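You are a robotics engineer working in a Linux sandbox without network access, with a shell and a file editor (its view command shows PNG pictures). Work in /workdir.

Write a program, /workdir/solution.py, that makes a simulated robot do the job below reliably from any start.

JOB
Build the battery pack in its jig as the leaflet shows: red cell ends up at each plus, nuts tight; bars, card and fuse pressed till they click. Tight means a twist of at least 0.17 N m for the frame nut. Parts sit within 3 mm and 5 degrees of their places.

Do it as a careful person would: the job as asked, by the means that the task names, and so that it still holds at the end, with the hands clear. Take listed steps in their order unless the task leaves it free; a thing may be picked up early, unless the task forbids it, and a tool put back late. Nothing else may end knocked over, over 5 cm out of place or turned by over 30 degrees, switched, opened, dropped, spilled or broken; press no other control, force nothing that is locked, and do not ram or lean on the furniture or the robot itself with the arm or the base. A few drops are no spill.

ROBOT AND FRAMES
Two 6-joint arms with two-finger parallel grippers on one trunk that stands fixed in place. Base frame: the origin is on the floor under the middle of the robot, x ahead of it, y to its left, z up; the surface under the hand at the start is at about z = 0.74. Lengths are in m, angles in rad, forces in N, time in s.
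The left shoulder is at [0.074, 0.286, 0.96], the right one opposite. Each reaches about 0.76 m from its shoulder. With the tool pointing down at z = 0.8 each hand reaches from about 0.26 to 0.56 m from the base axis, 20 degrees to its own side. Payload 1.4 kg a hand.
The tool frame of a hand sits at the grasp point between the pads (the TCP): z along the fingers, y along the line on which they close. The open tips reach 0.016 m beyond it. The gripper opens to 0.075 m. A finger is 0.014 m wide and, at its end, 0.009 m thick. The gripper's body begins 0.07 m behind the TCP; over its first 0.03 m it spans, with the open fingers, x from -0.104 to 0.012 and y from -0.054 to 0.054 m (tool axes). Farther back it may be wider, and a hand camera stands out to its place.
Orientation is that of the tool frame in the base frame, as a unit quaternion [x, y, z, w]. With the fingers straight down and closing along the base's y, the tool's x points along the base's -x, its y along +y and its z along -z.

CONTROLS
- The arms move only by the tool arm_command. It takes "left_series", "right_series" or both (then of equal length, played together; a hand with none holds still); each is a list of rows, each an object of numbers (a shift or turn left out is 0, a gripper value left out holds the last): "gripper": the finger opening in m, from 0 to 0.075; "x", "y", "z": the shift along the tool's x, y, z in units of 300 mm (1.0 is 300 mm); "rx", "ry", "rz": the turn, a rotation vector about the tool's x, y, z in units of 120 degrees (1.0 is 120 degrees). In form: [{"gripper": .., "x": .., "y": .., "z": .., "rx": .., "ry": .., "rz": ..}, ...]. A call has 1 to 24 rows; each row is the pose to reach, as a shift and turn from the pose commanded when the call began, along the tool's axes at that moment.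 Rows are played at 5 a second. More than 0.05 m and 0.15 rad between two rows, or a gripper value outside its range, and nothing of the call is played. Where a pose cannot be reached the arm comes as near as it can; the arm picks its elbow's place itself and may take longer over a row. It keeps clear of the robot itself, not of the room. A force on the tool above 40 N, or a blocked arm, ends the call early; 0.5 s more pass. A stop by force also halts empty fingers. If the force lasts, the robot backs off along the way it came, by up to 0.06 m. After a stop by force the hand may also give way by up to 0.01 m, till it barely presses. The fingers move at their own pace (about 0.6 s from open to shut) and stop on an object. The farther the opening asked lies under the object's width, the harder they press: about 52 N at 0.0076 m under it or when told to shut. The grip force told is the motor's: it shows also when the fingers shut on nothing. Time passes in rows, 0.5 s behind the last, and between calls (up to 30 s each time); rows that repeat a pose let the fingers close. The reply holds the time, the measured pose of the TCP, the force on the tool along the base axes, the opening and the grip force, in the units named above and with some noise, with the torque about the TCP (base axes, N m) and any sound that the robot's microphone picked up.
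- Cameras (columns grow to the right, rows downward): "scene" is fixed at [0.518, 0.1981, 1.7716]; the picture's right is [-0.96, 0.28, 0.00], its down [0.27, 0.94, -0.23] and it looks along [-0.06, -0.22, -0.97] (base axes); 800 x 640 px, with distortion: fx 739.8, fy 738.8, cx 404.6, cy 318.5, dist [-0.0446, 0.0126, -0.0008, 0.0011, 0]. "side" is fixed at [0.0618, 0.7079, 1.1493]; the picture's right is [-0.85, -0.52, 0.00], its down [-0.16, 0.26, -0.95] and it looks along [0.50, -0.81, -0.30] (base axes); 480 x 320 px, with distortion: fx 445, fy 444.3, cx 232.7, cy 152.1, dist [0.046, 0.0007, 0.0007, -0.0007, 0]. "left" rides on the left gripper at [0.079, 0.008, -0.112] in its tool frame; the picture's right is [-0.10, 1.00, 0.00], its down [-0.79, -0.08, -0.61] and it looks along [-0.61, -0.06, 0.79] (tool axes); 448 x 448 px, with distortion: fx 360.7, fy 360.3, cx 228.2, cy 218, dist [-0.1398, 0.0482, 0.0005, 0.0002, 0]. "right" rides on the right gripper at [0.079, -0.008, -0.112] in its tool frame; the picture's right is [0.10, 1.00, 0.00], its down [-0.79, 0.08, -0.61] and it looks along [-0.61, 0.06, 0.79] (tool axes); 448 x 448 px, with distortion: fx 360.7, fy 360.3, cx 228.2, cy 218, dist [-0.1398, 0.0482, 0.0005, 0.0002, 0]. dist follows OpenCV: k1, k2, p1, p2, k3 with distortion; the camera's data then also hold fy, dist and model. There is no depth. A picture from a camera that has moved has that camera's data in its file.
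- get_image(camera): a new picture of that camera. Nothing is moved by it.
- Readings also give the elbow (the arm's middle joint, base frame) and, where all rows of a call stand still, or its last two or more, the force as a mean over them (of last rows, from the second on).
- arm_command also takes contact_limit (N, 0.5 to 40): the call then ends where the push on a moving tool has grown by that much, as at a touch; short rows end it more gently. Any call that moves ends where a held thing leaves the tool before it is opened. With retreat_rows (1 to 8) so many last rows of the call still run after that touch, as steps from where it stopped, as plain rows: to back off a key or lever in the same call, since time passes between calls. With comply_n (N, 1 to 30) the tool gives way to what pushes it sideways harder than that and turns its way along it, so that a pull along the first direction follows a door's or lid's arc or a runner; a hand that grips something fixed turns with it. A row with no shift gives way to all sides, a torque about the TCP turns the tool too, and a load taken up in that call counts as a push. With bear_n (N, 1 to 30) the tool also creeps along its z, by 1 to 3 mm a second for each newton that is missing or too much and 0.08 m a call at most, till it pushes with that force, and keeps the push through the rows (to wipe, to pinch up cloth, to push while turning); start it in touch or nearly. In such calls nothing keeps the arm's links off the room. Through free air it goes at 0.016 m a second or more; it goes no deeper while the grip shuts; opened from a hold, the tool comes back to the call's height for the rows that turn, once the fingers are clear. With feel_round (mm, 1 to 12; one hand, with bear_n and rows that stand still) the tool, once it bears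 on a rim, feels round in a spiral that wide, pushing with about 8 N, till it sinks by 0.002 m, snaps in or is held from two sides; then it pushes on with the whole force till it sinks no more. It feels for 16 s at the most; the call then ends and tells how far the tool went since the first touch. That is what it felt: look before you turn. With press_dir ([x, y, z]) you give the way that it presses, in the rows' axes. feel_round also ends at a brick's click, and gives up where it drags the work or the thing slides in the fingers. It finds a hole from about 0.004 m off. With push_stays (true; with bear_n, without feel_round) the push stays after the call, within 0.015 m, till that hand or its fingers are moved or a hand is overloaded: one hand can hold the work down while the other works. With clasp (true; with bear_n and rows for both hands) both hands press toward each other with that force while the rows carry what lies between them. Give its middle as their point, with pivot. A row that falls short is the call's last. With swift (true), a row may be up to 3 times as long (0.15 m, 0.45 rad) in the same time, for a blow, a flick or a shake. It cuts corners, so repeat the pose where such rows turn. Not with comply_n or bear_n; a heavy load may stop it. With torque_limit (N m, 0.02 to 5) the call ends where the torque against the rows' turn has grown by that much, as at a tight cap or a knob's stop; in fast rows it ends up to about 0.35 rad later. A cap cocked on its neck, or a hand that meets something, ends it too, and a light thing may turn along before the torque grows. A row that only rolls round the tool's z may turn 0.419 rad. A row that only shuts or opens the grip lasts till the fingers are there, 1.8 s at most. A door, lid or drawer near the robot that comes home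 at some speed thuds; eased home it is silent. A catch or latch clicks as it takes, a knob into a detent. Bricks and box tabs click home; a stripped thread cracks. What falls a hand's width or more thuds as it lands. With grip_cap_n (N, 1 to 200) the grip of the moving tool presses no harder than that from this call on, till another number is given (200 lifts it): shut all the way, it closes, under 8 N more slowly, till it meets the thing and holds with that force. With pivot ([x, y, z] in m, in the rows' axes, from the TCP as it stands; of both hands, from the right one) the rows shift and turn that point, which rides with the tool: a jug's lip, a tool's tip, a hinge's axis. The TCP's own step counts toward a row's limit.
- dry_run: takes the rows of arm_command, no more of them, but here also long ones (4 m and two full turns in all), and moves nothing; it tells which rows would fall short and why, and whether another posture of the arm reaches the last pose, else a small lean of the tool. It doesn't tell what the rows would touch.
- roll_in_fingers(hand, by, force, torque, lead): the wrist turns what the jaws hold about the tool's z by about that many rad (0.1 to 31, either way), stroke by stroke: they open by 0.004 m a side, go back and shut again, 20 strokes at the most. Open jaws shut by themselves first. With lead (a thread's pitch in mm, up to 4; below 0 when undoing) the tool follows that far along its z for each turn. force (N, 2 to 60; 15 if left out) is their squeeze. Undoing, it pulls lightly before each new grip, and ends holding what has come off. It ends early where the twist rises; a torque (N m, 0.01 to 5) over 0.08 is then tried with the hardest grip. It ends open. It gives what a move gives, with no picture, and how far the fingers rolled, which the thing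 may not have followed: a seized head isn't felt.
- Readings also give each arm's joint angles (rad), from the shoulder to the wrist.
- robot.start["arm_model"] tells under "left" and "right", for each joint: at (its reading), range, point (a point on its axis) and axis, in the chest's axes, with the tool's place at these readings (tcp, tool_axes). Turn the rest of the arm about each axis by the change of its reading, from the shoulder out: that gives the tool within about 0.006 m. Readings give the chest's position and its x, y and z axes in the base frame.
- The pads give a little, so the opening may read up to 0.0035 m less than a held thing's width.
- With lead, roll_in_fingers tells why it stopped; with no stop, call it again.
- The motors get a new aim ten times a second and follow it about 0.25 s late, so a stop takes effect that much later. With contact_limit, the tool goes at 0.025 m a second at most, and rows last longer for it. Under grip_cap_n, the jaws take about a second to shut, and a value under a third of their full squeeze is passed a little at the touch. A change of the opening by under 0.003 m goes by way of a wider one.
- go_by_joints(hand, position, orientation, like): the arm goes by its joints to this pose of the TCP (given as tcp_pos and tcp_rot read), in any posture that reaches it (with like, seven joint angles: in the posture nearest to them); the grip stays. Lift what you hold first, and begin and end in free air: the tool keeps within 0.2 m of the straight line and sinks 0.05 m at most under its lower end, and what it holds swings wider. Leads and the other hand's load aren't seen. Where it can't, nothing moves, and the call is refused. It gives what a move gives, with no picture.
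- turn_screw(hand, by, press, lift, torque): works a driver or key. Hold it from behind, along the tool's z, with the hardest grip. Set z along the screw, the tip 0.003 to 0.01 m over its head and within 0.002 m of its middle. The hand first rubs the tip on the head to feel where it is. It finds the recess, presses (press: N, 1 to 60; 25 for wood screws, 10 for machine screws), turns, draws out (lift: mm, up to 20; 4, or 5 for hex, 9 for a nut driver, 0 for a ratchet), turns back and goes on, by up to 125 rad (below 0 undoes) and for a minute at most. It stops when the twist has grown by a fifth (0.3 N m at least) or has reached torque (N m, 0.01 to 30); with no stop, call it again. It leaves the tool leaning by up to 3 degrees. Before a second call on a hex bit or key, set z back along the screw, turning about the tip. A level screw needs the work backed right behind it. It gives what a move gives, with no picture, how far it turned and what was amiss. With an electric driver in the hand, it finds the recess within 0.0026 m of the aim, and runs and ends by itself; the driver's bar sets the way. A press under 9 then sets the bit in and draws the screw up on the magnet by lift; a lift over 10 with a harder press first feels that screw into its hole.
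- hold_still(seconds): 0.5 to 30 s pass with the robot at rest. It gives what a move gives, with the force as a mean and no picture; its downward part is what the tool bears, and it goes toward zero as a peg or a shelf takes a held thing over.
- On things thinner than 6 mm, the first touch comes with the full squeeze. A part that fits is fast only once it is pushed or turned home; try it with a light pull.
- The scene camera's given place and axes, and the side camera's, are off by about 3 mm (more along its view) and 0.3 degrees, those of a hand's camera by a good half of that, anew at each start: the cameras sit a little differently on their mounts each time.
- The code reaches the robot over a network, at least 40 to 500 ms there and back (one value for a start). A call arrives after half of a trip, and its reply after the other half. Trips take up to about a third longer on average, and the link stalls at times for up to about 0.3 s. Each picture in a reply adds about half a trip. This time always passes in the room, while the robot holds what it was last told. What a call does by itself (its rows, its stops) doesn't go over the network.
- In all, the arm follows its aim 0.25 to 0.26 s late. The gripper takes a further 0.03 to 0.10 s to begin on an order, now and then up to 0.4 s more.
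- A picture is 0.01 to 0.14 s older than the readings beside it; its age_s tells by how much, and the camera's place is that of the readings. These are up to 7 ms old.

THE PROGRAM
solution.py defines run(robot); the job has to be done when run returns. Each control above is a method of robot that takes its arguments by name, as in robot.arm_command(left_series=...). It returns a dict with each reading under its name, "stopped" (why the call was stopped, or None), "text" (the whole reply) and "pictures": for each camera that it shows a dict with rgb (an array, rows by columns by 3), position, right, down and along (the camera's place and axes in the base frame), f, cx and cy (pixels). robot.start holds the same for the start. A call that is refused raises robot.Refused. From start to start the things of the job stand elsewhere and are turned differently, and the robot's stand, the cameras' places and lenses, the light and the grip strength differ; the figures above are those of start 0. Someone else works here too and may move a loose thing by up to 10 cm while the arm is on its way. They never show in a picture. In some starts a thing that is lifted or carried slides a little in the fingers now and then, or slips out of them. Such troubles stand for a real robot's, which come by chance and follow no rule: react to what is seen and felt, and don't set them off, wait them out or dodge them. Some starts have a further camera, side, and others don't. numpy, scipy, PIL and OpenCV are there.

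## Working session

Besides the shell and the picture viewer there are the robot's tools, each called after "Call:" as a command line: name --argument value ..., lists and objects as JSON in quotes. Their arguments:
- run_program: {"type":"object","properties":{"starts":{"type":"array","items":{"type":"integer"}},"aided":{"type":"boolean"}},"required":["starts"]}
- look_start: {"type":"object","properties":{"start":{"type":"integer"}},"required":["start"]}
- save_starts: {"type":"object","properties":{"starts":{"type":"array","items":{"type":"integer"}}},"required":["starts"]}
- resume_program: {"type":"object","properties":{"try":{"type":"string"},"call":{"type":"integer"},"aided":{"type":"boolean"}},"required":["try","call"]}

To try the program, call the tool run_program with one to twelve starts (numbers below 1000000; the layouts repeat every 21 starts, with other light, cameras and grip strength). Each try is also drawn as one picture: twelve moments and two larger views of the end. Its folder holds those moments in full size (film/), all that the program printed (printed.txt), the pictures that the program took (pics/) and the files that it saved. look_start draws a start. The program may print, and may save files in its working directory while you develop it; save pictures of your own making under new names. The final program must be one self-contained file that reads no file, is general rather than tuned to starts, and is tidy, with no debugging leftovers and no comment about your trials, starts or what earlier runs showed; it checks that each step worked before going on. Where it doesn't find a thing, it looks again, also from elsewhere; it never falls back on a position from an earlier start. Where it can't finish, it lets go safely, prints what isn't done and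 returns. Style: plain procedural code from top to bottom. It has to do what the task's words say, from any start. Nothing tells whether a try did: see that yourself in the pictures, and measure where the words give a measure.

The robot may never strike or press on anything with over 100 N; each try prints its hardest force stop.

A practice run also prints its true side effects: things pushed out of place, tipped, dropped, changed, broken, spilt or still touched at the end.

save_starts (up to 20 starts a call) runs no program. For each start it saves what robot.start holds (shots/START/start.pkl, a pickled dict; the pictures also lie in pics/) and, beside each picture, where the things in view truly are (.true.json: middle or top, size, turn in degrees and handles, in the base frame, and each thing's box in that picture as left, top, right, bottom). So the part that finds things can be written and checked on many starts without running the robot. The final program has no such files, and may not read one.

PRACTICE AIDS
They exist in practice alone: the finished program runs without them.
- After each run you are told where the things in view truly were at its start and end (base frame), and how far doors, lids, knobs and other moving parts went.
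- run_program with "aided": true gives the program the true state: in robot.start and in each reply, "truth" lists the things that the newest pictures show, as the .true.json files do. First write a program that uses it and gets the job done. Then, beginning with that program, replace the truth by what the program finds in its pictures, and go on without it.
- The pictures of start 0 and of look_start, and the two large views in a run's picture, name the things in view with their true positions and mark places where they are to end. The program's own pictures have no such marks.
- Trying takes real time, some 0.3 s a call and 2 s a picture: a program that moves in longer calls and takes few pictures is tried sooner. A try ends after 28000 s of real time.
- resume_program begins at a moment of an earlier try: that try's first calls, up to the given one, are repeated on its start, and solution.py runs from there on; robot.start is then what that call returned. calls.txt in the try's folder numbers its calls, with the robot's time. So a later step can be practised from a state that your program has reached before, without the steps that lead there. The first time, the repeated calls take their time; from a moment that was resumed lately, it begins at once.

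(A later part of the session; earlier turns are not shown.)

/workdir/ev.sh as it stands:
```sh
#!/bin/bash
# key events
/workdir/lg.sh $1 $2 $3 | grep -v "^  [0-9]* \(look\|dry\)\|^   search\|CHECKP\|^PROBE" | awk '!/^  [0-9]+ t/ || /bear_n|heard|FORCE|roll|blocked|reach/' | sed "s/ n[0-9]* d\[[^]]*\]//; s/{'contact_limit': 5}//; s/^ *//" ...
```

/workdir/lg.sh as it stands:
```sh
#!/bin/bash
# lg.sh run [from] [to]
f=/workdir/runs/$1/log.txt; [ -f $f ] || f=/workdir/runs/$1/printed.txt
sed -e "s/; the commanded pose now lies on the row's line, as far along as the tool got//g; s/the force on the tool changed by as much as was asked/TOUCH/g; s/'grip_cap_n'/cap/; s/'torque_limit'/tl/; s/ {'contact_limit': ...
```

```bash
cd /workdir; ./ev.sh 029_start140 | sed -n '/SEAT red/,$p' | grep -v "^in? \|^SLID" | cut -c1-120 | head -150
```

```text
SEAT red  34 real 2627
PICK w6 to holder lean -0.23 card right at[459.8 -396.0 739.8] cost 10.8 legs 1 pitch 1/0 pad[0.0 0 37.0]
AIM [-0.7 0] 13.7
TROUBLE the right hand is held up
CLEAR HANDS
PUT card [459.6 -396.0 739.6]
AIM [-0.7 0] 13.6
lower card [0.6 1.2 16.0] -> [1.6 3.5 17.2][0.2 -13.6 0.8]
AIM [-2.0 0] 15.6
lower card [0 -0.6 18.2] -> [1.0 0 16.4][0.4 -14.1 0.8]
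AIM [0.6 0] 15.6
lower card [0.8 0 17.8] -> [1.8 3.0 14.3][0.7 -13.4 0.8]
AIM [-0.7 1.2] 15.6
lower card [0.3 1.6 18.2] -> [1.2 3.2 13.9][0.5 -13.6 0.5]
AIM [-0.7 -1.2] 15.6
lower card [0.4 -2.0 18.0] -> [1.1 -0.5 16.9][-0.1 -13.9 0.3]
AIM [-3.3 0] 15.7
lower card [-2.5 -0.4 18.4] -> [-2.2 1.4 18.1][0.6 -13.6 -0.3]
AIM [1.9 0] 16.6
lower card [3.0 0.3 18.7] -> [2.5 1.7 17.7][0.8 -13.4 -0.1]
AIM [-2.0 1.2] 16.6
lower card [-1.4 1.1 18.6] -> [-0.9 2.6 17.6][0.4 -13.2 -0.1]
AIM [0.6 -1.2] 16.6
lower card [0.9 -1.6 19.1] -> [1.3 0.9 13.1][0.6 -13.6 0.4]
AIM [-2.0 -1.2] 16.6
lower card [-0.8 -1.8 19.4] -> [1.0 -2.8 16.8][0.1 -13.5 -0.5]
AIM [0.6 1.2] 16.6
lower card [1.3 0.8 18.8] -> [2.4 2.9 17.0][0.0 -13.4 0.3]
AIM [-4.7 0] 16.6
lower card [-4.0 -0.8 19.2] -> [-4.3 1.6 16.8][0.7 -13.5 -0.2]
AIM [3.3 0] 16.6
lower card [3.5 -0.3 19.2] -> [5.2 0.9 17.0][0.6 -13.6 -0.3]
AIM [-0.7 0] 16.6
lower card [-0.4 -0.2 19.2] -> [1.3 1.9 12.6][0.1 -14.0 0.5]
TROUBLE the card does not go into its place
PUT card [459.8 -396.1 739.6]
AIM [-0.7 0] 12.6
lower card [-0.4 -0.4 14.9] -> [-0.6 -0.2 3.6][-0.8 0.1 0.1]
PICK w6 to holder lean -0.23 card right at[459.2 -396.0 740.0] cost 13.7 legs 1 pitch 5/5 pad[0.0 0 34.0]
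AIM [-0.7 0] 13.7
lower card [0.5 -0.1 15.9] -> [0.2 -0.3 15.4][-0.5 -13.2 -0.4]
AIM [-2.0 0] 15.4
lower card [-1.5 -0.3 18.8] -> [0.6 1.1 16.1][0.3 -13.9 -0.3]
AIM [0.6 0] 15.8
lower card [2.0 0.6 18.0] -> [5.0 0.7 16.0][-0.4 -13.7 0.3]
AIM [-0.7 1.2] 16.1
lower card [0.5 2.1 19.0] -> [1.1 1.9 15.2][0.6 -13.6 -0.8]
AIM [-0.7 -1.2] 16.1
lower card [0.1 -0.4 18.8] -> [0.9 -1.3 15.6][-0.1 -13.6 -0.3]
AIM [-3.3 0] 16.1
lower card [-2.5 -0.3 18.5] -> [-1.8 -0.2 16.0][0.2 -13.5 -0.1]
AIM [1.9 0] 16.1
lower card [3.3 0.4 19.0] -> [5.3 0.6 15.9][-0.1 -13.8 0.3]
AIM [-2.0 1.2] 16.1
lower card [-1.4 1.5 18.8] -> [1.3 2.0 15.9][0.3 -13.7 -0.1]
AIM [0.6 -1.2] 16.1
lower card [1.0 -1.1 18.3] -> [2.0 -1.0 15.7][-0.4 -13.0 0.1]
AIM [-2.0 -1.2] 16.1
lower card [-1.5 -0.9 18.3] -> [0.7 -0.4 15.3][0 -13.8 -0.3]
AIM [0.6 1.2] 16.1
lower card [1.7 1.4 19.3] -> [4.0 2.4 15.9][0.4 -13.6 0.1]
AIM [-4.7 0] 16.2
lower card [-4.0 0.4 18.3] -> [-2.7 1.2 15.5][-0.1 -13.4 0]
AIM [3.3 0] 16.2
lower card [4.1 0.4 18.7] -> [6.0 2.0 15.4][-0.3 -13.8 0]
AIM [-0.7 0] 16.2
lower card [2.1 0.4 19.7] -> [1.4 -0.2 14.8][0.1 -13.6 -0.2]
TROUBLE the card does not go into its place
CLEAR HANDS
PUT card [459.8 -396.1 739.6]
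AIM [-0.7 0] 12.6
lower card [-0.8 0.1 15.5] -> [-0.2 0.4 14.2][0.0 -0.1 -0.1]
AIM [-2.0 0] 13.0
lower card [-2.1 -0.1 15.3] -> [-2.8 0.3 13.6][0.4 -0.1 -0.1]
AIM [0.6 0] 13.0
lower card [0.6 -0.5 15.5] -> [1.5 0.6 13.4][0.3 0 0.3]
AIM [-0.7 1.2] 13.0
lower card [0.7 0.6 15.7] -> [-1.5 1.4 13.0][0.0 -0.2 -0.1]
AIM [-0.7 -1.2] 13.0
lower card [-2.6 -1.1 14.2] -> [-1.0 -0.9 13.5][0 0.2 -0.1]
AIM [-3.3 0] 13.0
lower card [-4.6 0.3 14.4] -> [-1.4 0.2 12.3][0 0 0.2]
AIM [1.9 0] 13.0
lower card [1.6 0.4 15.5] -> [1.5 -0.1 12.6][0.1 0.3 -0.2]
AIM [-2.0 1.2] 13.0
lower card [-2.1 1.4 15.0] -> [0 0.4 12.3][-0.1 -0.7 0.1]
AIM [0.6 -1.2] 13.0
lower card [0.5 -0.7 15.0] -> [0.2 -0.6 12.8][0 0.3 0]
AIM [-2.0 -1.2] 13.0
lower card [-2.2 -0.9 16.0] -> [-2.1 -0.3 12.3][0.1 0 0]
AIM [0.6 1.2] 13.0
lower card [0.7 1.1 16.0] -> [-0.4 1.3 12.6][0.1 0 0.1]
AIM [-4.7 0] 13.0
lower card [-4.9 0.2 15.8] -> [-3.5 0.3 11.9][-0.1 -0.1 -0.1]
AIM [3.3 0] 13.0
lower card [2.9 0 15.1] -> [3.6 0.1 12.1][0.0 -0.2 -0.1]
AIM [-0.7 0] 13.0
lower card [-0.6 -0.1 15.4] -> [-0.8 0.6 11.4][0.1 -0.3 -0.1]
TROUBLE the card does not go into its place
PUT card [459.8 -396.1 739.6]
AIM [-0.7 0] 13.6
lower card [0.2 0.2 16.5] -> [0.9 0.8 11.5][0.4 -13.3 0]
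AIM [-2.0 0] 13.6
lower card [-0.8 0 16.3] -> [0.6 -0.3 11.2][-0.1 -13.2 0]
AIM [0.6 0] 13.6
lower card [1.3 0.2 15.9] -> [4.8 -0.3 12.3][-0.1 -14.1 0.2]
AIM [-0.7 1.2] 13.6
lower card [-0.1 1.2 15.6] -> [1.1 1.4 12.4][-0.2 -13.6 0.2]
AIM [-0.7 -1.2] 13.6
lower card [-0.3 -1.2 15.7] -> [0.9 -0.6 12.1][0.0 -13.4 -0.1]
AIM [-3.3 0] 13.6
lower card [-2.5 -0.3 15.8] -> [-0.9 -0.5 12.3][0.3 -13.1 0.1]
AIM [1.9 0] 13.6
lower card [3.3 0 16.8] -> [5.3 1.2 12.6][0.0 -13.9 -0.2]
AIM [-2.0 1.2] 13.6
lower card [-1.5 0.7 15.7] -> [0.5 1.0 11.7][0.2 -13.3 -0.2]
AIM [0.6 -1.2] 13.6
lower card [-0.3 -1.3 15.3] -> [0.8 -1.1 12.6][-0.1 -13.2 -0.1]
AIM [-2.0 -1.2] 13.6
lower card [-1.4 -0.7 16.4] -> [-0.1 0.5 13.1][0.4 -13.5 0.2]
AIM [0.6 1.2] 16.6
TROUBLE the right hand is held up
LOSE card [468.0 -393.5 763.2]
PICK w60 to node lean 0.00 card right at[506.2 -398.3 756.0] cost 37.5 legs 2 pitch 11/10 pad[-7.0 0 30.0]
PUT card [369.6 -343.4 738.6]
lower card [-0.3 -0.2 5.6] -> [-0.1 0.9 -0.8][-0.4 0.2 0.4]
PICK w60 to card rack lean 0.23 card right at[369.2 -343.2 738.6] cost 28.2 legs 1 pitch -25/65 pad[-7.0 0 30.0]
PUT card [459.9 -396.1 739.6]
AIM [-0.7 0] 13.6
lower card [-1.0 0.2 15.7] -> [3.0 -0.7 8.8][-0.7 12.1 -0.2]
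AIM [-2.0 0] 13.6
lower card [-3.2 -0.8 17.0] -> [3.8 -3.0 13.3][-0.6 11.1 -0.2]
AIM [0.6 0] 13.6
lower card [0.1 0.3 16.0] -> [3.5 0.3 8.8][-0.1 12.6 0]
AIM [-0.7 1.2] 13.6
hold 111, plus 35, plus 32, plus 31, plus 34, minu 48, minu 36, minu 32, minu 46, fram 66, nut 346, nut 250, blue 41, ye
```

```bash
cd /workdir; ls; wc -l src/*.py; cat build.py; cat dev/cfg.py dev/run1.py; df -h . | tail -1
```

```text
ba0.py
ba1.py
ba2.py
bb0.py
bb1.py
bb2.py
build.py
c1.py
collect.py
cp.py
crop.py
crop2.py
cs.py
cs2.py
cs3.py
d1.py
d2.py
d3.py
d4.py
d5.py
d6.py
d7.py
d8.py
d9.py
dd.py
dev
e1.py
e2.py
e3.py
e4.py
e5.py
e6.py
e7.py
e8.py
e9.py
ed.py
ev.sh
ex.py
fit.py
g1.py
g2.py
g3.py
k1.py
k2.py
k3.py
k4.py
kin.py
lg.sh
lib.py
log.txt
mod.py
p1.py
p2.py
p3.py
p4.py
p5.py
p6.py
p7.py
p8.py
p9.py
pics
q.py
q2.py
q3.py
q4.py
q5.py
r1.py
r2.py
r3.py
rk.py
runs
s1.py
s2.py
sc.py
sh.py
sh2.py
shots
solution.py
src
src_014
src_015
src_016
src_019
src_021
src_022
src_024
src_027
src_028
src_029
st.py
start0
t1.py
t2.py
t3.py
t4.py
t5.py
t6.py
t7.py
t8.py
t9.py
u.py
v
    81 src/a_geom.py
   155 src/b_parts.py
   200 src/c_filter.py
    13 src/col.py
   278 src/d_vision.py
   308 src/e_find.py
   382 src/f_plan.py
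   189 src/g_move.py
    29 src/h_seats.py
   148 src/i_look.py
   386 src/j_skills.py
  2169 total
import sys,glob,os
parts=['a_geom','col']+sorted(os.path.basename(p)[:-3] for p in glob.glob('/workdir/src/[b-y]_*.py'))
text=''.join(open(f'/workdir/src/{p}.py').read() for p in parts if os.path.exists(f'/workdir/src/{p}.py'))
for extra in sys.argv[1:]: text+='\n\n'+open(extra).read()
open('/workdir/solution.py','w').write(text.rstrip()+'\n')
print(len(text.splitlines()),'lines')
CAP=4200; DROPS={127:[2,6],131:[3,8,16],135:[4,7,14],137:[1,10,15]}
_sink=sink_in
def sink_in(arm,spot):
    i=[s.done for s in world.seats].index(False)
    if i in D.drops:
        D.drops.remove(i); j=route(arm,hand_over(arm,spot,60)); n=np.random.default_rng(D.n).integers(3,len(j)*7//10); sweep(arm,j[:n+9])
        t=arm.held; print('DROP',t.kind,fmt(where(t)[:3,3])); set_fingers(arm,t.width+8); set_fingers(arm,0); check_hold(arm)
    _sink(arm,spot)
_run=run
def run(robot):
    robot=Spy(robot); D.cap=CAP; D.drops=list(DROPS.get(int(os.getcwd().split('start')[-1]),[]))
    try: _run(robot); look_from_above()
    except SystemError: D.out.append('CAP')
    except Exception: traceback.print_exc(file=__import__('sys').stdout)
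    say(', '.join(D.out),'| NOT DONE:',[s.kind for s in world.seats if not s.done],f'real {time.time()-D.t0:.0f}')
/dev/vda        252G   17G   65G  21% /
```

```bash
cd /workdir; cat src/a_geom.py src/col.py src/b_parts.py
```

```text
"""Builds the battery pack in its jig, step by step as the leaflet shows.

Every part has a small edge-and-colour model. One Kalman filter holds the poses of the parts
together with the errors of the arms and cameras, and each picture updates it. A planner picks
the hand and the grasp for each part, by way of the table where one grasp will not do.
Lengths are in mm and angles in rad, unless a name says otherwise.
"""
from functools import cache
from itertools import product
from types import SimpleNamespace as Record

import cv2
import numpy as np
from scipy.optimize import linprog
from scipy.spatial.transform import Rotation

cv2.setNumThreads(1)
DEG = np.pi / 180
world = Record()


class Trouble(Exception):
    """A step did not work out."""


# ---------------------------------------------------------------- poses

def pose(at=(0, 0, 0), turn=(0, 0, 0)):
    matrix = np.eye(4)
    matrix[:3, :3] = cv2.Rodrigues(np.array(turn, float))[0]
    matrix[:3, 3] = at
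    return matrix


def pose_of_axes(axes, at):
    u, _, vt = np.linalg.svd(np.transpose(axes))
    matrix = pose(at)
    matrix[:3, :3] = u @ vt
    return matrix


def moved(matrix, step):
    return matrix @ pose(step[:3], step[3:])


def offset(a, b):
    """The shift and turn that lead from pose a to pose b, in a's axes."""
    step = np.linalg.inv(a) @ b
    return np.r_[step[:3, 3], Rotation.from_matrix(step[:3, :3]).as_rotvec()]


def apply(matrix, points):
    return np.asarray(points) @ matrix[:3, :3].T + matrix[:3, 3]


def adjoint(matrix):
    """Turns a small motion given in this frame into one given in the outer frame."""
    turn = matrix[:3, :3]
    return np.block([[turn, np.cross(matrix[:3, 3], turn.T).T], [np.zeros((3, 3)), turn]])


def raised(matrix, height):
    return pose((0, 0, height)) @ matrix


def pointing_down(at, yaw=0.0, pitch=0.0):
    return pose(at, (0, 0, yaw)) @ pose(turn=(0, np.pi - pitch, 0))


def length(vectors):
    return np.linalg.norm(vectors, axis=-1)


def lattice(*axes):
    return np.stack(np.meshgrid(*axes, indexing="ij"), -1).reshape(-1, len(axes))


def evenly(low, high, step):
    count = max(1, round((high - low) / step))
    return low + (np.arange(count) + 0.5) * (high - low) / count


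# For each colour: the line of tints that it takes on in shade, sheen and reflections, the
# width of that line, and how well it fits a spot that the light has washed out.
COLOURS = {"wood": ([(0.12, 0.2), (0.4, 0.52)], 0.08, 0.3),
           "grey": ([(0, -0.03), (0, -0.15)], 0.07, 0.3),
           "green": ([(-1.05, -0.03), (-0.37, 0.07), (-0.05, 0.3)], 0.11, 0),
           "red": ([(0.37, 0.17), (1.35, 0.62)], 0.13, 0),
           "yellow": ([(0.08, 0.4), (0.35, 0.95)], 0.11, 0.5),
           "blue": ([(-0.15, -0.4), (-0.36, -1)], 0.14, 0),
           "orange": ([(0.14, 0.18), (0.75, 0.85)], 0.1, 0.6),
           "brass": ([(0.12, 0.45), (0.32, 0.68)], 0.1, 0.5),
           "silver": ([(-0.06, 0.02), (0.02, -0.1), (0.07, -0.27), (0.08, 0.08)], 0.07, 1)}
TABLE_RGB = np.float32([108, 125, 118])

# ---------------------------------------------------------------- the parts
# A part is made of boxes and upright rods; x is its depth, y its length, z = 0 its underside.
# Very thin ones are prints and hole rims.

def box(x, y, z, colour=None):
    low, high = np.array([np.sort(s) if np.ndim(s) else (-s, s) for s in (x, y, z)], float).T
    return Record(low=low, high=high, colour=colour, round=False)


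def rod(x, y, radius, z, colour=None):
    solid = box((x - radius, x + radius), (y - radius, y + radius), z, colour)
    solid.round = True
    return solid


def skin(level):
    return level - 0.1, level + 0.1


def screws(x, y, level):
    return [rod(a * x, b * y, 2.6, skin(level + 0.6)) for a in BOTH for b in BOTH]


def bar(pegs, colour):
    half = 11.2 * pegs - 2.55
    return [box(7.9, half, (5.85, 16.4), colour), box(7.9, half, (3.85, 5.85)),
            *[rod(0, y, 3.3, (0, 3.85)) for y in evenly(-11.2 * pegs, 11.2 * pegs, 22.4)]]


def cell(band, *top):
    return [rod(0, 0, 9, (0, 64.8), "green"), rod(0, 0, 9.05, band, "red"), *top]


BOTH = (-1, 1)
ROW = 13
POCKETS = [78.4 - 22.4 * i for i in range(8)]
POSTS = (108, -108)
RACK_HOLES = [(a * 27.8, y) for a in BOTH for y in (-75, -25, 25, 75)]
STRIPES = (((47, 88), "red"), (43, "yellow"), ((-88, -47), "blue"))
SOLIDS = {
    "jig": [box(44.7, 144.6, (0, 11), "wood"), *screws(39.5, 139.3, 11)]
    + [box(37.8, (b * 123.7, b * 131.5), (11, 18), "wood") for b in BOTH]
    + [box((a * 29.4, a * 37.8), (b * 85.5, b * 123.7), (11, 18), "wood") for a in BOTH for b in BOTH],
    "cell rack": [box(50, 100.1, (0, 21.7), "wood"), *screws(44, 94, 21.7)]
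    + [rod(x, y, 10.3, skin(21.7)) for x, y in RACK_HOLES],
    "card rack": [box(50, 40, (0, 16.9), "wood"), *screws(44, 34, 16.9), box((-26.9, -23.1), 31.8, skin(16.9))]
    + [box((27.5, 31.1), (b * 3.3, b * 12.8), skin(16.9)) for b in BOTH],
    "holder": [box(28.1, 122, (0, 17.7), "grey"), box((-21, -17.3), (-65.6, -4.3), skin(17.7))]
    + [box((-20.8, -17.6), (y - 4, y + 4), skin(17.7)) for y in (42.1, 58.1)]
    + [rod(ROW, y, 9.5, skin(17.7)) for y in POCKETS]
    + [rod(ROW, y, 6.45, (17.7, 61), "grey") for y in POSTS]
    + [rod(ROW, y, 2.9, (61, 88)) for y in POSTS],
    "frame": [box(15.15, 121.9, (0, 12.3), "grey")]
    + [rod(0, y, 4.8, skin(12.3)) for y in POCKETS] + [rod(0, y, 3.8, skin(12.3)) for y in POSTS]
    + [box((a * 10.85, a * 15.25), y, skin(12.3), colour) for a in BOTH for y, colour in STRIPES]
    + [box(skin(a * 15.15), y, (0, 12.3), colour) for a in BOTH for y, colour in STRIPES],
    "plus cell": cell((58.1, 63.1), rod(0, 0, 8, skin(64.8), "red"), rod(0, 0, 3.5, skin(64.9))),
    "minus cell": cell((1.7, 6.7), rod(0, 0, 7.55, skin(64.8), "silver")),
    "nut": [rod(0, 0, 11.75, (5.9, 15.7), "brass"), rod(0, 0, 6.8, (0, 5.9)), rod(0, 0, 3.8, skin(15.7))],
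    "blue bar": bar(2, "blue"),
    "yellow bar": bar(4, "yellow"),
    "red bar": bar(2, "red"),
    "card": [box(0.8, 30.15, (0, 38.3), "green"), box((0.8, 3.35), 27.8, (16.5, 37.4)),
             box(skin(-0.8), 26.4, (0, 9.1))]
    + [box((-3, -0.8), (y - 3.95, y + 3.95), (19.3, 29)) for y in (-20.2, -8.1, 8.1, 20.2)],
    "fuse": [box(3.85, 14.5, (11, 30.6), "orange")]
    + [box(0.45, (b * 4.7, b * 11.5), (0, 11), "silver") for b in BOTH],
}


def is_round(kind):
    return kind.endswith(("cell", "nut"))


def is_print(solid):
    return min(solid.high - solid.low) < 0.5


def outline_of(solid):
    """The corners of a solid's cross-section."""
    middle, half = (solid.high + solid.low)[:2] / 2, (solid.high - solid.low)[:2] / 2
    if not solid.round:
        return middle + half * np.array([(-1, -1), (1, -1), (1, 1), (-1, 1)])
    angles = np.arange(24) * np.pi / 12
    return middle + 1.005 * half * np.c_[np.cos(angles), np.sin(angles)]


def is_inside(solid, points, margin):
    away = np.abs(points - (solid.high + solid.low) / 2) / ((solid.high - solid.low) / 2 + margin)
    return (away.max(1) < 1) & ((length(away[:, :2]) < 1) | (not solid.round))


def edges_of(solid, step):
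    """Rows of point, direction times length, the two face normals, and 1 if it is only a contour."""
    rows, up = [], np.array([0, 0, 1.0])
    size = solid.high - solid.low
    ring = np.c_[outline_of(solid), np.zeros(24 if solid.round else 4)]
    sides = np.roll(ring, -1, 0) - ring
    normals = np.cross(sides, up) / length(sides)[:, None]

    def line(start, along, face, other, contour=0):
        parts = evenly(0, 1, step / length(along))
        rows.extend(np.r_[start + part * along, along / len(parts), face, other, contour] for part in parts)

    for i, (corner, side) in enumerate(zip(ring, sides)):
        if length(side) > 1 or solid.round:
            line(corner + solid.high[2] * up, side, up, normals[i])
            if size[2] > 1:
                line(corner + solid.low[2] * up, side, -up, normals[i])
        if size[2] > 1:
            line(corner + solid.low[2] * up, size[2] * up, normals[i - 1], normals[i], solid.round)
    return np.array(rows)


def faces_of(solid, step):
    """Rows of point and normal, spread over the surface."""
    rows = []
    for axis in (2,) if solid.round else (0, 1, 2):
        for sign, level in ((-1, solid.low[axis]), (1, solid.high[axis])):
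            spans = [[level] if k == axis else evenly(solid.low[k], solid.high[k], step) for k in range(3)]
            rows += [np.r_[point, sign * np.eye(3)[axis]] for point in lattice(*spans)]
    if solid.round and not is_print(solid):
        ring = outline_of(solid)[::2]
        normals = (ring - ring.mean(0)) / length(ring - ring.mean(0))[:, None]
        rows += [np.r_[point, z, normal, 0] for point, normal in zip(0.99 * ring + 0.01 * ring.mean(0), normals)
                 for z in evenly(solid.low[2], solid.high[2], step)]
    rows = np.array(rows)
    return rows[is_inside(solid, rows[:, :3], 0.01)]


@cache
def shape_of(kind):
    solids = SOLIDS[kind]
    corners = [np.array([(*xy, z) for xy in outline_of(s) for z in (s.low[2], s.high[2])]) for s in solids]
    low, high = np.vstack(corners).min(0), np.vstack(corners).max(0)
    step = 2 if length(high - low) < 100 else 3.5
    edges, probes, colours = [], [], []
    for solid in solids:
        lines, faces = edges_of(solid, step), faces_of(solid, step)
        for other in solids:
            if other is not solid:
                margin = 1.5 * (is_print(other) and not is_print(solid))
                faces = faces[~is_inside(other, faces[:, :3] + 0.05 * faces[:, 3:], margin)]
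                covered = is_inside(other, lines[:, :3] + 0.3 * (lines[:, 6:9] - lines[:, 9:12]), 0) & (lines[:, 12] == 0)
                lines[covered, 6:9] = lines[covered, 9:12]
        edges.append(lines)
        if solid.colour:
            probes.append(faces)
            colours += [list(COLOURS).index(solid.colour)] * len(faces)
    return Record(edges=np.vstack(edges), probes=np.vstack(probes), colours=np.array(colours),
                  solids=[s for s in solids if not is_print(s)],
                  corners=[c for c, s in zip(corners, solids) if not is_print(s)],
                  middle=(low + high) / 2, radius=length(high - low) / 2)
```

```bash
cd /workdir; cat src/c_filter.py src/d_vision.py
```

```text
# ---------------------------------------------------------------- the arms

# A finger as it looks: cross-sections in the tool frame, with the far edge x, the thickness and z, and its outline.
FINGER = [(-4.6, 2.5, 15.3), (-17.8, 5.2, 0.7), (-29, 7.4, -12.3), (-55, 18.7, -39.5), (-94, 25, -55), (-94, 28, -63)]
FINGER_OUTLINE = np.array([(-41.1, 1.7, -25.2), (-17.8, 0.1, 0.7), (-4.6, 0.1, 15.2), (5.3, 0.2, 15.4),
                           (6.5, 2.4, 14.8), (6.1, 3.7, 9.5), (6.3, 7.4, -12.3), (6.5, 18.7, -39.5)])
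# A finger as it touches things: a stack of blocks, each from which x to which, how thick, and from which z to which.
TIP = 16
FINGER_BLOCKS = [((-7, 7), 9, (5, TIP)), ((-31, 7), 9, (-11, 5)), ((-49, 12), 17.5, (-32.5, -11)),
                 ((-78, 12), 22, (-46.5, -32.5)), ((-104, 12), 28, (-70, -46.5))]
# The hand's body, motor, boom and camera, each as eight corners.
BODY = [lattice((-102, 10), (-54, 54), (-100, -68)), lattice((-84, -10), (-33, 33), (-205, -100)),
        lattice((-10, 79), (-14, 14), (-129, -115)), apply(pose((79, 0, -112), (0, -0.66, 0)), lattice((-12, 12), (-21, 21), (-23, 0)))]


def hand_blocks(gap):
    """The pieces of a hand as it looks, each as eight corners in the tool frame."""
    blocks = []
    for side in BOTH:
        cuts = [lattice((x, 6.4), side * (gap / 2 + np.array([0, thick])), [z]) for x, thick, z in FINGER]
        blocks += [np.vstack(pair) for pair in zip(cuts, cuts[1:])]
    return blocks + [lattice((-98, 8), (-54, 54), (-100, -63))] + BODY[1:]


def link_moves(arm, joints):
    """How each link is moved from its place in the arm's model, for one or many sets of joint angles."""
    links = [np.eye(4)]
    for axis, point, angles in zip(arm.axes, arm.points, np.moveaxis(joints - arm.at, -1, 0)[..., None, None]):
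        twist = np.vstack([np.c_[np.cross(np.eye(3), axis), np.cross(point, axis)], np.zeros(4)])
        links.append(links[-1] @ (np.eye(4) + np.sin(angles) * twist + (1 - np.cos(angles)) * (twist @ twist)))
    return links


def tool_at(arm, joints):
    return link_moves(arm, joints)[-1] @ arm.tool


def motions_at(arm, joints):
    """The motion that each joint gives the tool, column by column."""
    return np.transpose([adjoint(link) @ np.r_[np.cross(point, axis), axis]
                         for link, axis, point in zip(link_moves(arm, joints), arm.axes, arm.points)])


def bends(arm, tools):
    """The angles between the links that bring the tool to each of these poses."""
    shoulder, upper, fore, neck = arm.links
    x, y, height = np.moveaxis(tools[..., :3, :3] @ arm.wrist + tools[..., :3, 3] - arm.foot, -1, 0)
    swing = np.arctan2(y, x)
    cos, sin = np.cos(swing)[..., None], np.sin(swing)[..., None]
    outward = cos * tools[..., 0, :3] + sin * tools[..., 1, :3]
    sideways = cos * tools[..., 1, :3] - sin * tools[..., 0, :3]
    lean = np.arctan2(outward[..., 2], -tools[..., 2, 2])
    hinge = np.cos(lean)[..., None] * outward + np.sin(lean)[..., None] * tools[..., 2, :3]
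    out, up = np.hypot(x, y) - shoulder - neck * np.sin(lean), height + neck * np.cos(lean)
    elbow = np.arccos(np.clip((out ** 2 + up ** 2 - upper ** 2 - fore ** 2) / (2 * upper * fore), -1, 1))
    lift = np.arctan2(out, up) - np.arctan2(fore * np.sin(elbow), upper + fore * np.cos(elbow))
    return np.stack([swing, lift, elbow, np.pi - lean - lift - elbow, np.arcsin(np.clip(sideways[..., 2], -1, 1)),
                     np.arctan2(hinge[..., 1], -hinge[..., 0])], -1)


def joints_for(arm, tools):
    return arm.at + arm.signs * (bends(arm, tools) - arm.bends)


def read_pose(reply, name):
    return pose(1000 * np.array(reply[name + "_tcp_pos"]), Rotation.from_quat(reply[name + "_tcp_rot"]).as_rotvec())


def camera_pose(picture):
    return pose_of_axes([picture["right"], picture["down"], picture["along"]], 1000 * np.array(picture["position"]))


def add_arm(name, side, start):
    model = start["arm_model"][name]
    used = [i for i, axis in enumerate(model["axis"]) if any(axis)]
    chest = pose_of_axes(start["chest axes"], 1000 * np.array(start["chest position"]))
    axes = np.array(model["axis"])[used] @ chest[:3, :3].T
    points = apply(chest, 1000 * np.array(model["point"])[used])
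    tool = chest @ pose_of_axes(model["tool_axes"], 1000 * np.array(model["tcp"]))
    wrist = points[5] + axes[5] * ((points[4] - points[5]) @ axes[5])
    arm = Record(name=name, kind="arm", side=side, axes=axes / length(axes)[:, None], points=points, tool=tool,
                 at=np.array(model["at"])[used], limits=np.array(model["range"])[used].T,
                 foot=np.r_[points[0, :2], points[1, 2]], wrist=apply(np.linalg.inv(tool), wrist),
                 links=(length((points[1] - points[0])[:2]), *length(np.diff([*points[1:4], wrist], axis=0))),
                 read=read_pose(start, name), gap=1000 * start[name + "_finger_gap"], slot=new_slot(18), held=None,
                 failures=[])
    arm.bends = bends(arm, tool)
    arm.signs = np.sign(np.diag(bends(arm, tool_at(arm, arm.at + 0.01 * np.eye(6))) - arm.bends))
    usual = pointing_down((400, side * 100, 820))
    arm.usual = joints_for(arm, usual)
    world.spread[arm.slot, arm.slot] = np.diag(np.repeat([0.045, 0.012, PLAY], 6) ** 2)
    arm.base = add_node(None, pose(arm.foot), [25] * 3 + [0.02] * 3)
    arm.mount = np.linalg.inv(arm.read) @ camera_pose(start["pictures"][name])
    arm.camera = add_node(arm, arm.mount, [2] * 3 + [0.004] * 3, balance=None)
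    slope = (np.linalg.inv(adjoint(usual)) @ locate_hand(arm, usual)[1])[:3]
    correct(slope, np.zeros(3), 8.0 ** 2 * np.eye(3), 1e3 * np.eye(3))
    return arm


# ---------------------------------------------------------------- the filter
# A node is a pose on a parent: the table, a hand or another part. An arm has an offset, a gain
# and some play at each joint, which tell where its hand truly is when it is read somewhere.

STATES = 192
PLAY = 0.003


def new_slot(size):
    world.used += size
    return slice(world.used - size, world.used)


def add_node(parent, local, doubt, kind="node", **fields):
    node = Record(slot=new_slot(6), kind=kind, **fields)
    world.nodes.append(node)
    settle(node, parent, local, doubt)
    return node


def settle(node, parent, local, doubt, about=None):
    """Puts a node on a parent anew, forgetting what was known of it."""
    node.parent, node.local = parent, local
    world.spread[node.slot] = world.spread[:, node.slot] = 0
    loosen(node, doubt, about)


def loosen(node, doubt, about=None):
    """Adds doubt along and round the parent's axes, about a point that is given in them."""
    if about is None:
        about = apply(node.local, node.shape.middle if hasattr(node, "shape") else np.zeros(3))
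    root = adjoint(np.linalg.inv(node.local) @ pose(about)) * doubt
    root[5] *= not is_round(node.kind)
    world.spread[node.slot, node.slot] += root @ root.T


def locate_hand(arm, read):
    joints = joints_for(arm, read)
    zero, gain, play = world.state[arm.slot].reshape(3, 6)
    truly = joints + zero + gain * (joints - arm.usual) + play
    base, slope = locate(arm.base)
    base, motions = base @ pose(-arm.foot), motions_at(arm, truly)
    slope[:, arm.slot] = adjoint(base) @ np.hstack([motions, motions * (joints - arm.usual), motions])
    return base @ tool_at(arm, truly), slope


def locate(node):
    """A node's pose in the base frame, and how it moves with the filter's states."""
    if node is None:
        return np.eye(4), np.zeros((6, STATES))
    if node.kind == "arm":
        return locate_hand(node, node.read)
    place, slope = locate(node.parent)
    place = place @ node.local
    slope[:, node.slot] += adjoint(place)
    return place, slope


def where(node):
    return locate(node)[0]


def joints_to_reach(arm, targets):
    """The joint angles that the arm reads when its hand is truly at each of these poses."""
    zero, gain, play = world.state[arm.slot].reshape(3, 6)
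    joints = joints_for(arm, pose(arm.foot) @ np.linalg.inv(arm.base.local) @ targets)
    return (joints - zero - play + gain * arm.usual) / (1 + gain)


def reading_for(arm, target):
    return tool_at(arm, joints_to_reach(arm, target))


def unsettle(arm, keep=0.3, size=1.7 * PLAY):
    """Forgets how the play in the joints lies, all but a share; a change of the load calls for this."""
    play = slice(arm.slot.stop - 6, arm.slot.stop)
    world.state[play] *= keep
    world.spread[play] *= keep
    world.spread[:, play] *= keep
    world.spread[play, play] += (1 - keep ** 2) * size ** 2 * np.eye(6)


def note_pose(arm, read):
    """Takes a new reading. The play in the joints is the less known the farther they have moved."""
    keep = np.exp(-np.abs(joints_for(arm, read) - joints_for(arm, arm.read)).max() / 0.25)
    unsettle(arm, keep, PLAY)
    arm.read = read


def correct(slope, found, floor, weight):
    """Takes in a best fit that was found with the prior slope . spread . slope' + floor and this information."""
    link = world.spread @ slope.T
    prior = slope @ link + floor
    world.state += link @ np.linalg.solve(prior, found)
    world.spread -= link @ np.linalg.solve(np.eye(len(found)) + weight @ prior, weight) @ link.T
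    world.spread = (world.spread + world.spread.T) / 2
    for node in world.nodes:
        node.local = moved(node.local, world.state[node.slot])
        world.state[node.slot] = 0


# ---------------------------------------------------------------- pictures

def project(shot, points):
    """Pixels of points that are given in the camera's axes."""
    depth = np.maximum(points[..., 2], 5)
    x, y = points[..., 0] / depth, points[..., 1] / depth
    k1, k2, p1, p2, k3 = shot.dist
    r2 = np.minimum(x * x + y * y, 1.5)
    scale = 1 + r2 * (k1 + r2 * (k2 + r2 * k3))
    bent = [x * scale + 2 * p1 * x * y + p2 * (r2 + 2 * x * x), y * scale + p1 * (r2 + 2 * y * y) + 2 * p2 * x * y]
    return np.stack(bent, -1) * shot.focus + shot.centre


def pixels_of(shot, points):
    return project(shot, apply(np.linalg.inv(where(shot.camera)), points))


def sample(image, pixels, outside=0):
    """The image at a grid of pixels (rows by columns by 2)."""
    return cv2.remap(image, np.float32(pixels), None, cv2.INTER_LINEAR, borderValue=(outside,) * 4)


def blur(image, width):
    return cv2.GaussianBlur(image, (0, 0), width)


def fill(mask, pixels, value=1):
    cv2.fillConvexPoly(mask, cv2.convexHull(np.int32(np.round(np.clip(pixels, -9999, 9999)))), value)


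def tint_of(rgb):
    """Red against green, and yellow against blue, whatever the brightness."""
    red, green, blue = np.moveaxis(rgb, -1, 0)
    return np.stack([red - green, (red + green) / 2 - blue], -1) / (rgb.mean(-1, keepdims=True) + 12)


def gradients(rgb):
    smooth = blur(rgb, 0.6)
    return [cv2.Sobel(smooth, cv2.CV_32F, dx, 1 - dx, ksize=1) / 2 for dx in (1, 0)]


def edge_field(rgb):
    """Each pixel's edge as a vector at twice its angle, near 1 long where it is clear."""
    gx, gy = gradients(rgb)
    xx, yy, xy = (gx * gx).sum(2), (gy * gy).sum(2), (gx * gy).sum(2)
    faint = (0.05 * blur(rgb.mean(2), 2) + 3) ** 2
    return np.dstack([xx - yy, 2 * xy]) / (xx + yy + faint)[..., None]


def robot_mask(shot):
    """Where the robot hides the view."""
    mask = np.zeros(shot.rgb.shape[:2], np.uint8)
    for arm in world.arms:
        if shot.camera is arm.camera:
            for block in hand_blocks(arm.gap)[:-3]:
                fill(mask, project(shot, apply(np.linalg.inv(arm.camera.local), block)))
        elif shot.camera is world.scene:
            hand, joints = where(arm), bends(arm, arm.read)
            for block in hand_blocks(arm.gap):
                fill(mask, pixels_of(shot, apply(hand, block + 8 * np.sign(block - block.mean(0)))))
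            leans = np.cumsum(np.r_[0, joints[1:4]]) + (np.pi / 2, 0, 0, 0)
            links = np.c_[np.outer(np.sin(leans), (np.cos(joints[0]), np.sin(joints[0]))), np.cos(leans)]
            knots = arm.foot + np.cumsum(links * np.array(arm.links)[:, None], 0)
            for ends in zip(knots, knots[1:]):
                fill(mask, pixels_of(shot, np.vstack([end + 50 * lattice(BOTH, BOTH, BOTH) for end in ends])))
    return cv2.dilate(mask, np.ones((7, 7), np.uint8))


def white_balance(shot):
    """The gains that give the table, which is the greenest of the wide surfaces, its usual colour."""
    pixels = pixels_of(shot, lattice(np.arange(330, 630, 5), np.arange(-300, 300, 5), [table_level()]))[None]
    colours = sample(blur(shot.rgb, 1), pixels)[sample(shot.mask, pixels, 1) == 0]
    redness = tint_of(colours)[:, 0]
    gains = TABLE_RGB / np.median(colours[redness <= np.percentile(redness, 30)], 0)
    return np.float32(gains / gains.mean())


def develop(picture, camera):
    """Works out from a picture all that the fits need."""
    rgb = np.float32(picture["rgb"])
    shot = Record(camera=camera, rgb=rgb, dist=picture.get("dist", np.zeros(5)), gradients=gradients(rgb),
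                  focus=np.array([picture["f"], picture.get("fy", picture["f"])]),
                  centre=np.array([picture["cx"], picture["cy"]]), field=edge_field(rgb), likeness={})
    shot.mask = robot_mask(shot)
    if camera.balance is None:
        camera.balance = white_balance(shot)
    shot.tint = tint_of(blur(rgb, 0.7) * camera.balance)
    shot.glare = blur(np.float32(np.sort(rgb, 2)[..., 1] > 235), 0.7)
    return shot


def colour_map(shot, index):
    """From 0 to 1: how like a colour each pixel is."""
    if index not in shot.likeness:
        line, width, washed = list(COLOURS.values())[index]
        likeness = washed * shot.glare
        for start, end in np.float32([line[:-1], line[1:]]).transpose(1, 0, 2):
            share = np.clip((shot.tint - start) @ (end - start) / length(end - start) ** 2, 0, 1)[..., None]
            likeness = np.maximum(likeness, np.exp(-0.5 * (length(shot.tint - start - share * (end - start)) / width) ** 2))
        shot.likeness[index] = likeness
    return shot.likeness[index]


# ---------------------------------------------------------------- fitting parts to a picture

def is_hidden(eye, points, blockers):
    """Which points lie behind a solid of one of these (shape, pose) pairs."""
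    hidden = np.zeros(len(points), bool)
    rays = (points - eye) / length(points - eye)[:, None]
    for shape, place in blockers:
        middle = apply(place, shape.middle) - eye
        near = np.flatnonzero(middle @ middle - (rays @ middle) ** 2 < shape.radius ** 2)
        if not len(near):
            continue
        start = apply(np.linalg.inv(place), eye)
        ray = (points[near] - eye) @ place[:3, :3] + 1e-9
        for solid in shape.solids:
            a, b = (solid.low + 0.3 - start) / ray, (solid.high - 0.3 - start) / ray
            enter, leave = np.minimum(a, b).max(1), np.maximum(a, b).min(1)
            if solid.round:
                away, radius = start[:2] - (solid.low + solid.high)[:2] / 2, (solid.high - solid.low)[0] / 2 - 0.3
                square, dot = (ray[:, :2] ** 2).sum(1), ray[:, :2] @ away
                half = np.sqrt(np.maximum(dot ** 2 - square * (away @ away - radius ** 2), 0))
                enter, leave = np.maximum(enter, (-dot - half) / square), np.minimum(leave, (half - dot) / square)
            hidden[near] |= np.maximum(enter, 0) < np.minimum(leave, 1)
    return hidden


def facing_edges(shape, place, eye):
    """The edge samples of a shape that face the eye, as rows of point and direction."""
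    toward = apply(np.linalg.inv(place), eye) - shape.edges[:, :3]
    a, b = ((toward * shape.edges[:, k:k + 3]).sum(1) > 0 for k in (6, 9))
    rows = shape.edges[np.where(shape.edges[:, 12] > 0, a != b, a | b)]
    return np.c_[apply(place, rows[:, :3]), rows[:, 3:6] @ place[:3, :3].T]


def in_sight(shot, camera, subjects, blockers):
    """The edge samples and colour probes of these (shape, pose) pairs that a camera at this pose sees."""
    edges, probes, colours, eye = [], [], [], camera[:3, 3]
    for shape, place in subjects:
        edges.append(facing_edges(shape, place, eye))
        toward = apply(np.linalg.inv(place), eye) - shape.probes[:, :3]
        facing = np.flatnonzero((toward * shape.probes[:, 3:]).sum(1) > 0.4 * length(toward))
        facing = facing[np.random.default_rng(0).permutation(len(facing))[:150]]
        probes.append(apply(place, shape.probes[facing, :3]))
        colours.append(shape.colours[facing])
    edges, probes, colours = np.vstack(edges), np.vstack(probes), np.concatenate(colours)
    points = np.vstack([edges[:, :3], probes])
    local = apply(np.linalg.inv(camera), points)
    pixels = project(shot, local)
    seen = (length(local[:, :2]) < 1.1 * local[:, 2]) & (sample(shot.mask, pixels[None], 1)[0] == 0)
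    seen &= ((pixels > 4) & (pixels < np.array(shot.mask.shape[::-1]) - 5)).all(1)
    seen[seen] = ~is_hidden(eye, points[seen], blockers)
    on_edge, on_face = seen[:len(edges)], seen[len(edges):]
    return Record(edges=edges[on_edge], probes=probes[on_face], colours=colours[on_face], share=on_edge.mean())


def flow(shot, view, points):
    """The pixels of points, and how they move with a small motion of the frame they are given in."""
    pixels = project(shot, apply(view, points))
    shifts = np.stack([project(shot, apply(view, points + 0.01 * e)) - pixels for e in np.eye(3)], -1) / 0.01
    return pixels, np.concatenate([shifts, np.cross(points[:, None], shifts)], -1)


def edge_flow(shot, view, edges):
    """As flow, with each sample's normal and length in the picture."""
    pixels, slopes = flow(shot, view, edges[:, :3])
    along = np.einsum("nij,nj->ni", slopes[..., :3], edges[:, 3:])
    size = length(along) + 1e-9
    return pixels, slopes, along[:, ::-1] * (1, -1) / size[:, None], size


def rough_search(shot, view, sight, prior):
    """The motion within the prior that best lays the model over the picture's edges and colours."""
    pixels, slopes, normals, size = edge_flow(shot, view, sight.edges[::len(sight.edges) // 250 + 1])
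    doubled = np.float32(np.c_[normals[:, 0] ** 2 - normals[:, 1] ** 2, 2 * normals.prod(1)] * size[:, None] / size.sum())
    every = len(sight.probes) // 80 + 1
    spots, spot_slopes = flow(shot, view, sight.probes[::every])
    colours = sight.colours[::every]
    root = np.linalg.cholesky(prior)
    _, widths, modes = np.linalg.svd((slopes @ root).reshape(-1, 6) / np.sqrt(len(pixels)), full_matrices=False)
    modes, best, reach = root @ modes.T / widths, np.zeros(6), 3 * widths
    while reach[0] > 1.6:
        step = 1.5
        while np.prod(2 * (reach // step) + 1) > 5000:
            step *= 1.15
        tries = best + lattice(*[np.arange(-n, n + 1) * step for n in reach // step])
        motions = np.float32(tries @ modes.T)
        moved_pixels = (motions @ np.float32(slopes).reshape(-1, 6).T).reshape(len(tries), -1, 2) + np.float32(pixels)
        score = sample(blur(shot.field, 0.5 * step), moved_pixels).reshape(len(tries), -1) @ doubled.ravel()
        score *= max(1, step / 2.5)
        for colour in set(colours):
            moved_spots = spots[colours == colour] + np.einsum("nij,tj->tni", spot_slopes[colours == colour], motions)
            score += 0.5 * sample(colour_map(shot, colour), moved_spots).sum(1) / len(spots)
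        best = tries[np.argmax(score - 0.006 * ((tries / widths) ** 2).sum(1))]
        reach = np.minimum(reach, step if step > 1.5 else 0)
    return modes @ best


def nearest_edges(shot, pixels, normals, reach):
    """How far along its normal each sample finds an edge in the picture, and how clear that is (0 to 1)."""
    steps = np.arange(-reach - 0.5, reach + 0.6, 0.5)
    line = pixels[:, None] + normals[:, None] * steps[:, None]
    aside = (normals[:, ::-1] * (1, -1))[:, None]
    gx, gy = (sum(sample(image, line + k * aside) for k in (-1, 0, 1)) / 3 for image in shot.gradients)
    nx, ny = normals.T[:, :, None, None]
    across, along = length(gx * nx + gy * ny), length(gx * ny - gy * nx)
    faint = 0.02 * sample(shot.rgb, line).mean((1, 2))[:, None] + 2
    inner = across[:, 1:-1]
    peak = (inner >= across[:, :-2]) & (inner > across[:, 2:]) & (inner > faint) & (inner > 1.5 * along[:, 1:-1])
    merit = peak * np.sqrt(np.minimum(inner, 30)) * np.exp(-(steps[1:-1] / reach) ** 2)
    best = merit.argmax(1) + 1
    a, b, c = (across[np.arange(len(pixels)), best + k] for k in (-1, 0, 1))
    clarity = (merit.max(1) > 0) * np.minimum(0.4 * b / faint[:, 0], 1)
    return steps[best] + 0.25 * (a - c) / np.minimum(a - 2 * b + c, -1e-6), clarity


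def fine_search(shot, view, edges, prior, motion):
    """Draws the model's edges onto the picture's: the motion, its information and the share that fits."""
    stiffness = np.linalg.inv(prior)
    for reach in (3, 2.5, 2):
        pixels, slopes, normals, size = edge_flow(shot, moved(view, motion), edges)
        misses, found = nearest_edges(shot, pixels, normals, reach)
        rows, worth, step = np.einsum("ni,nij->nj", normals, slopes), np.minimum(size, 6) / 3, np.zeros(6)
        for _ in range(4):
            weights = worth * found / (1 + ((misses - rows @ step) * 2.5 / reach) ** 2) ** 2
            weight = rows.T @ (rows * weights[:, None])
            step = np.linalg.solve(weight + stiffness, rows.T @ (weights * misses) - stiffness @ motion)
        motion = motion + step
    return motion, weight, np.average(found * (np.abs(misses - rows @ step) < 1), weights=worth)


def colour_match(shot, view, sight):
    """From 0 to 1: how well the colours agree, away from the blurred edges. The worst colour counts most."""
    spots, outline = project(shot, apply(view, sight.probes)), project(shot, apply(view, sight.edges[:, :3]))
    clear = np.minimum(length(spots[:, None] - outline).min(1) / 2.5, 1) ** 2 + 1e-6
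    matches, weights = [0.5], [0.5]
    for colour in set(sight.colours):
        own = sight.colours == colour
        likeness = sample(colour_map(shot, colour), spots[None, own])[0]
        matches.append(np.average(np.r_[likeness, 0.5], weights=np.r_[clear[own], 0.5]))
        weights.append(min(clear[own].sum(), 12))
    return 1 / np.average(1 / (np.array(matches) + 0.2), weights=weights) - 0.2


def fit(shot, subjects, blockers, prior):
    """Fits (shape, pose) pairs to a picture as one body. The motion is given in the first one's frame."""
    into = np.linalg.inv(subjects[0][1])
    subjects, blockers = ([(shape, into @ place) for shape, place in pairs] for pairs in (subjects, blockers))
    camera = into @ where(shot.camera)
    view = np.linalg.inv(camera)
    sight = in_sight(shot, camera, subjects, subjects + blockers)
    if len(sight.edges) < 15:
        return None
    motion = rough_search(shot, view, sight, prior)
    sight = in_sight(shot, np.linalg.inv(moved(view, motion)), subjects, subjects + blockers)
    if len(sight.edges) < 15:
        return None
    motion, weight, support = fine_search(shot, view, sight.edges, prior, motion)
    colour = colour_match(shot, moved(view, motion), sight)
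    return Record(motion=motion, weight=weight, support=support, colour=colour, share=sight.share,
                  quality=support + 0.6 * colour)


def relative_slope(node, camera):
    """How a node moves against the camera, in its own axes, with the filter's states."""
    place, slope = locate(node)
    return np.linalg.inv(adjoint(place)) @ (slope - locate(camera)[1])


def known(*left_out):
    return [thing for thing in world.things if thing.found and not any(thing is other for other in left_out)]


def placed(things):
    return [(thing.shape, where(thing)) for thing in things]
```

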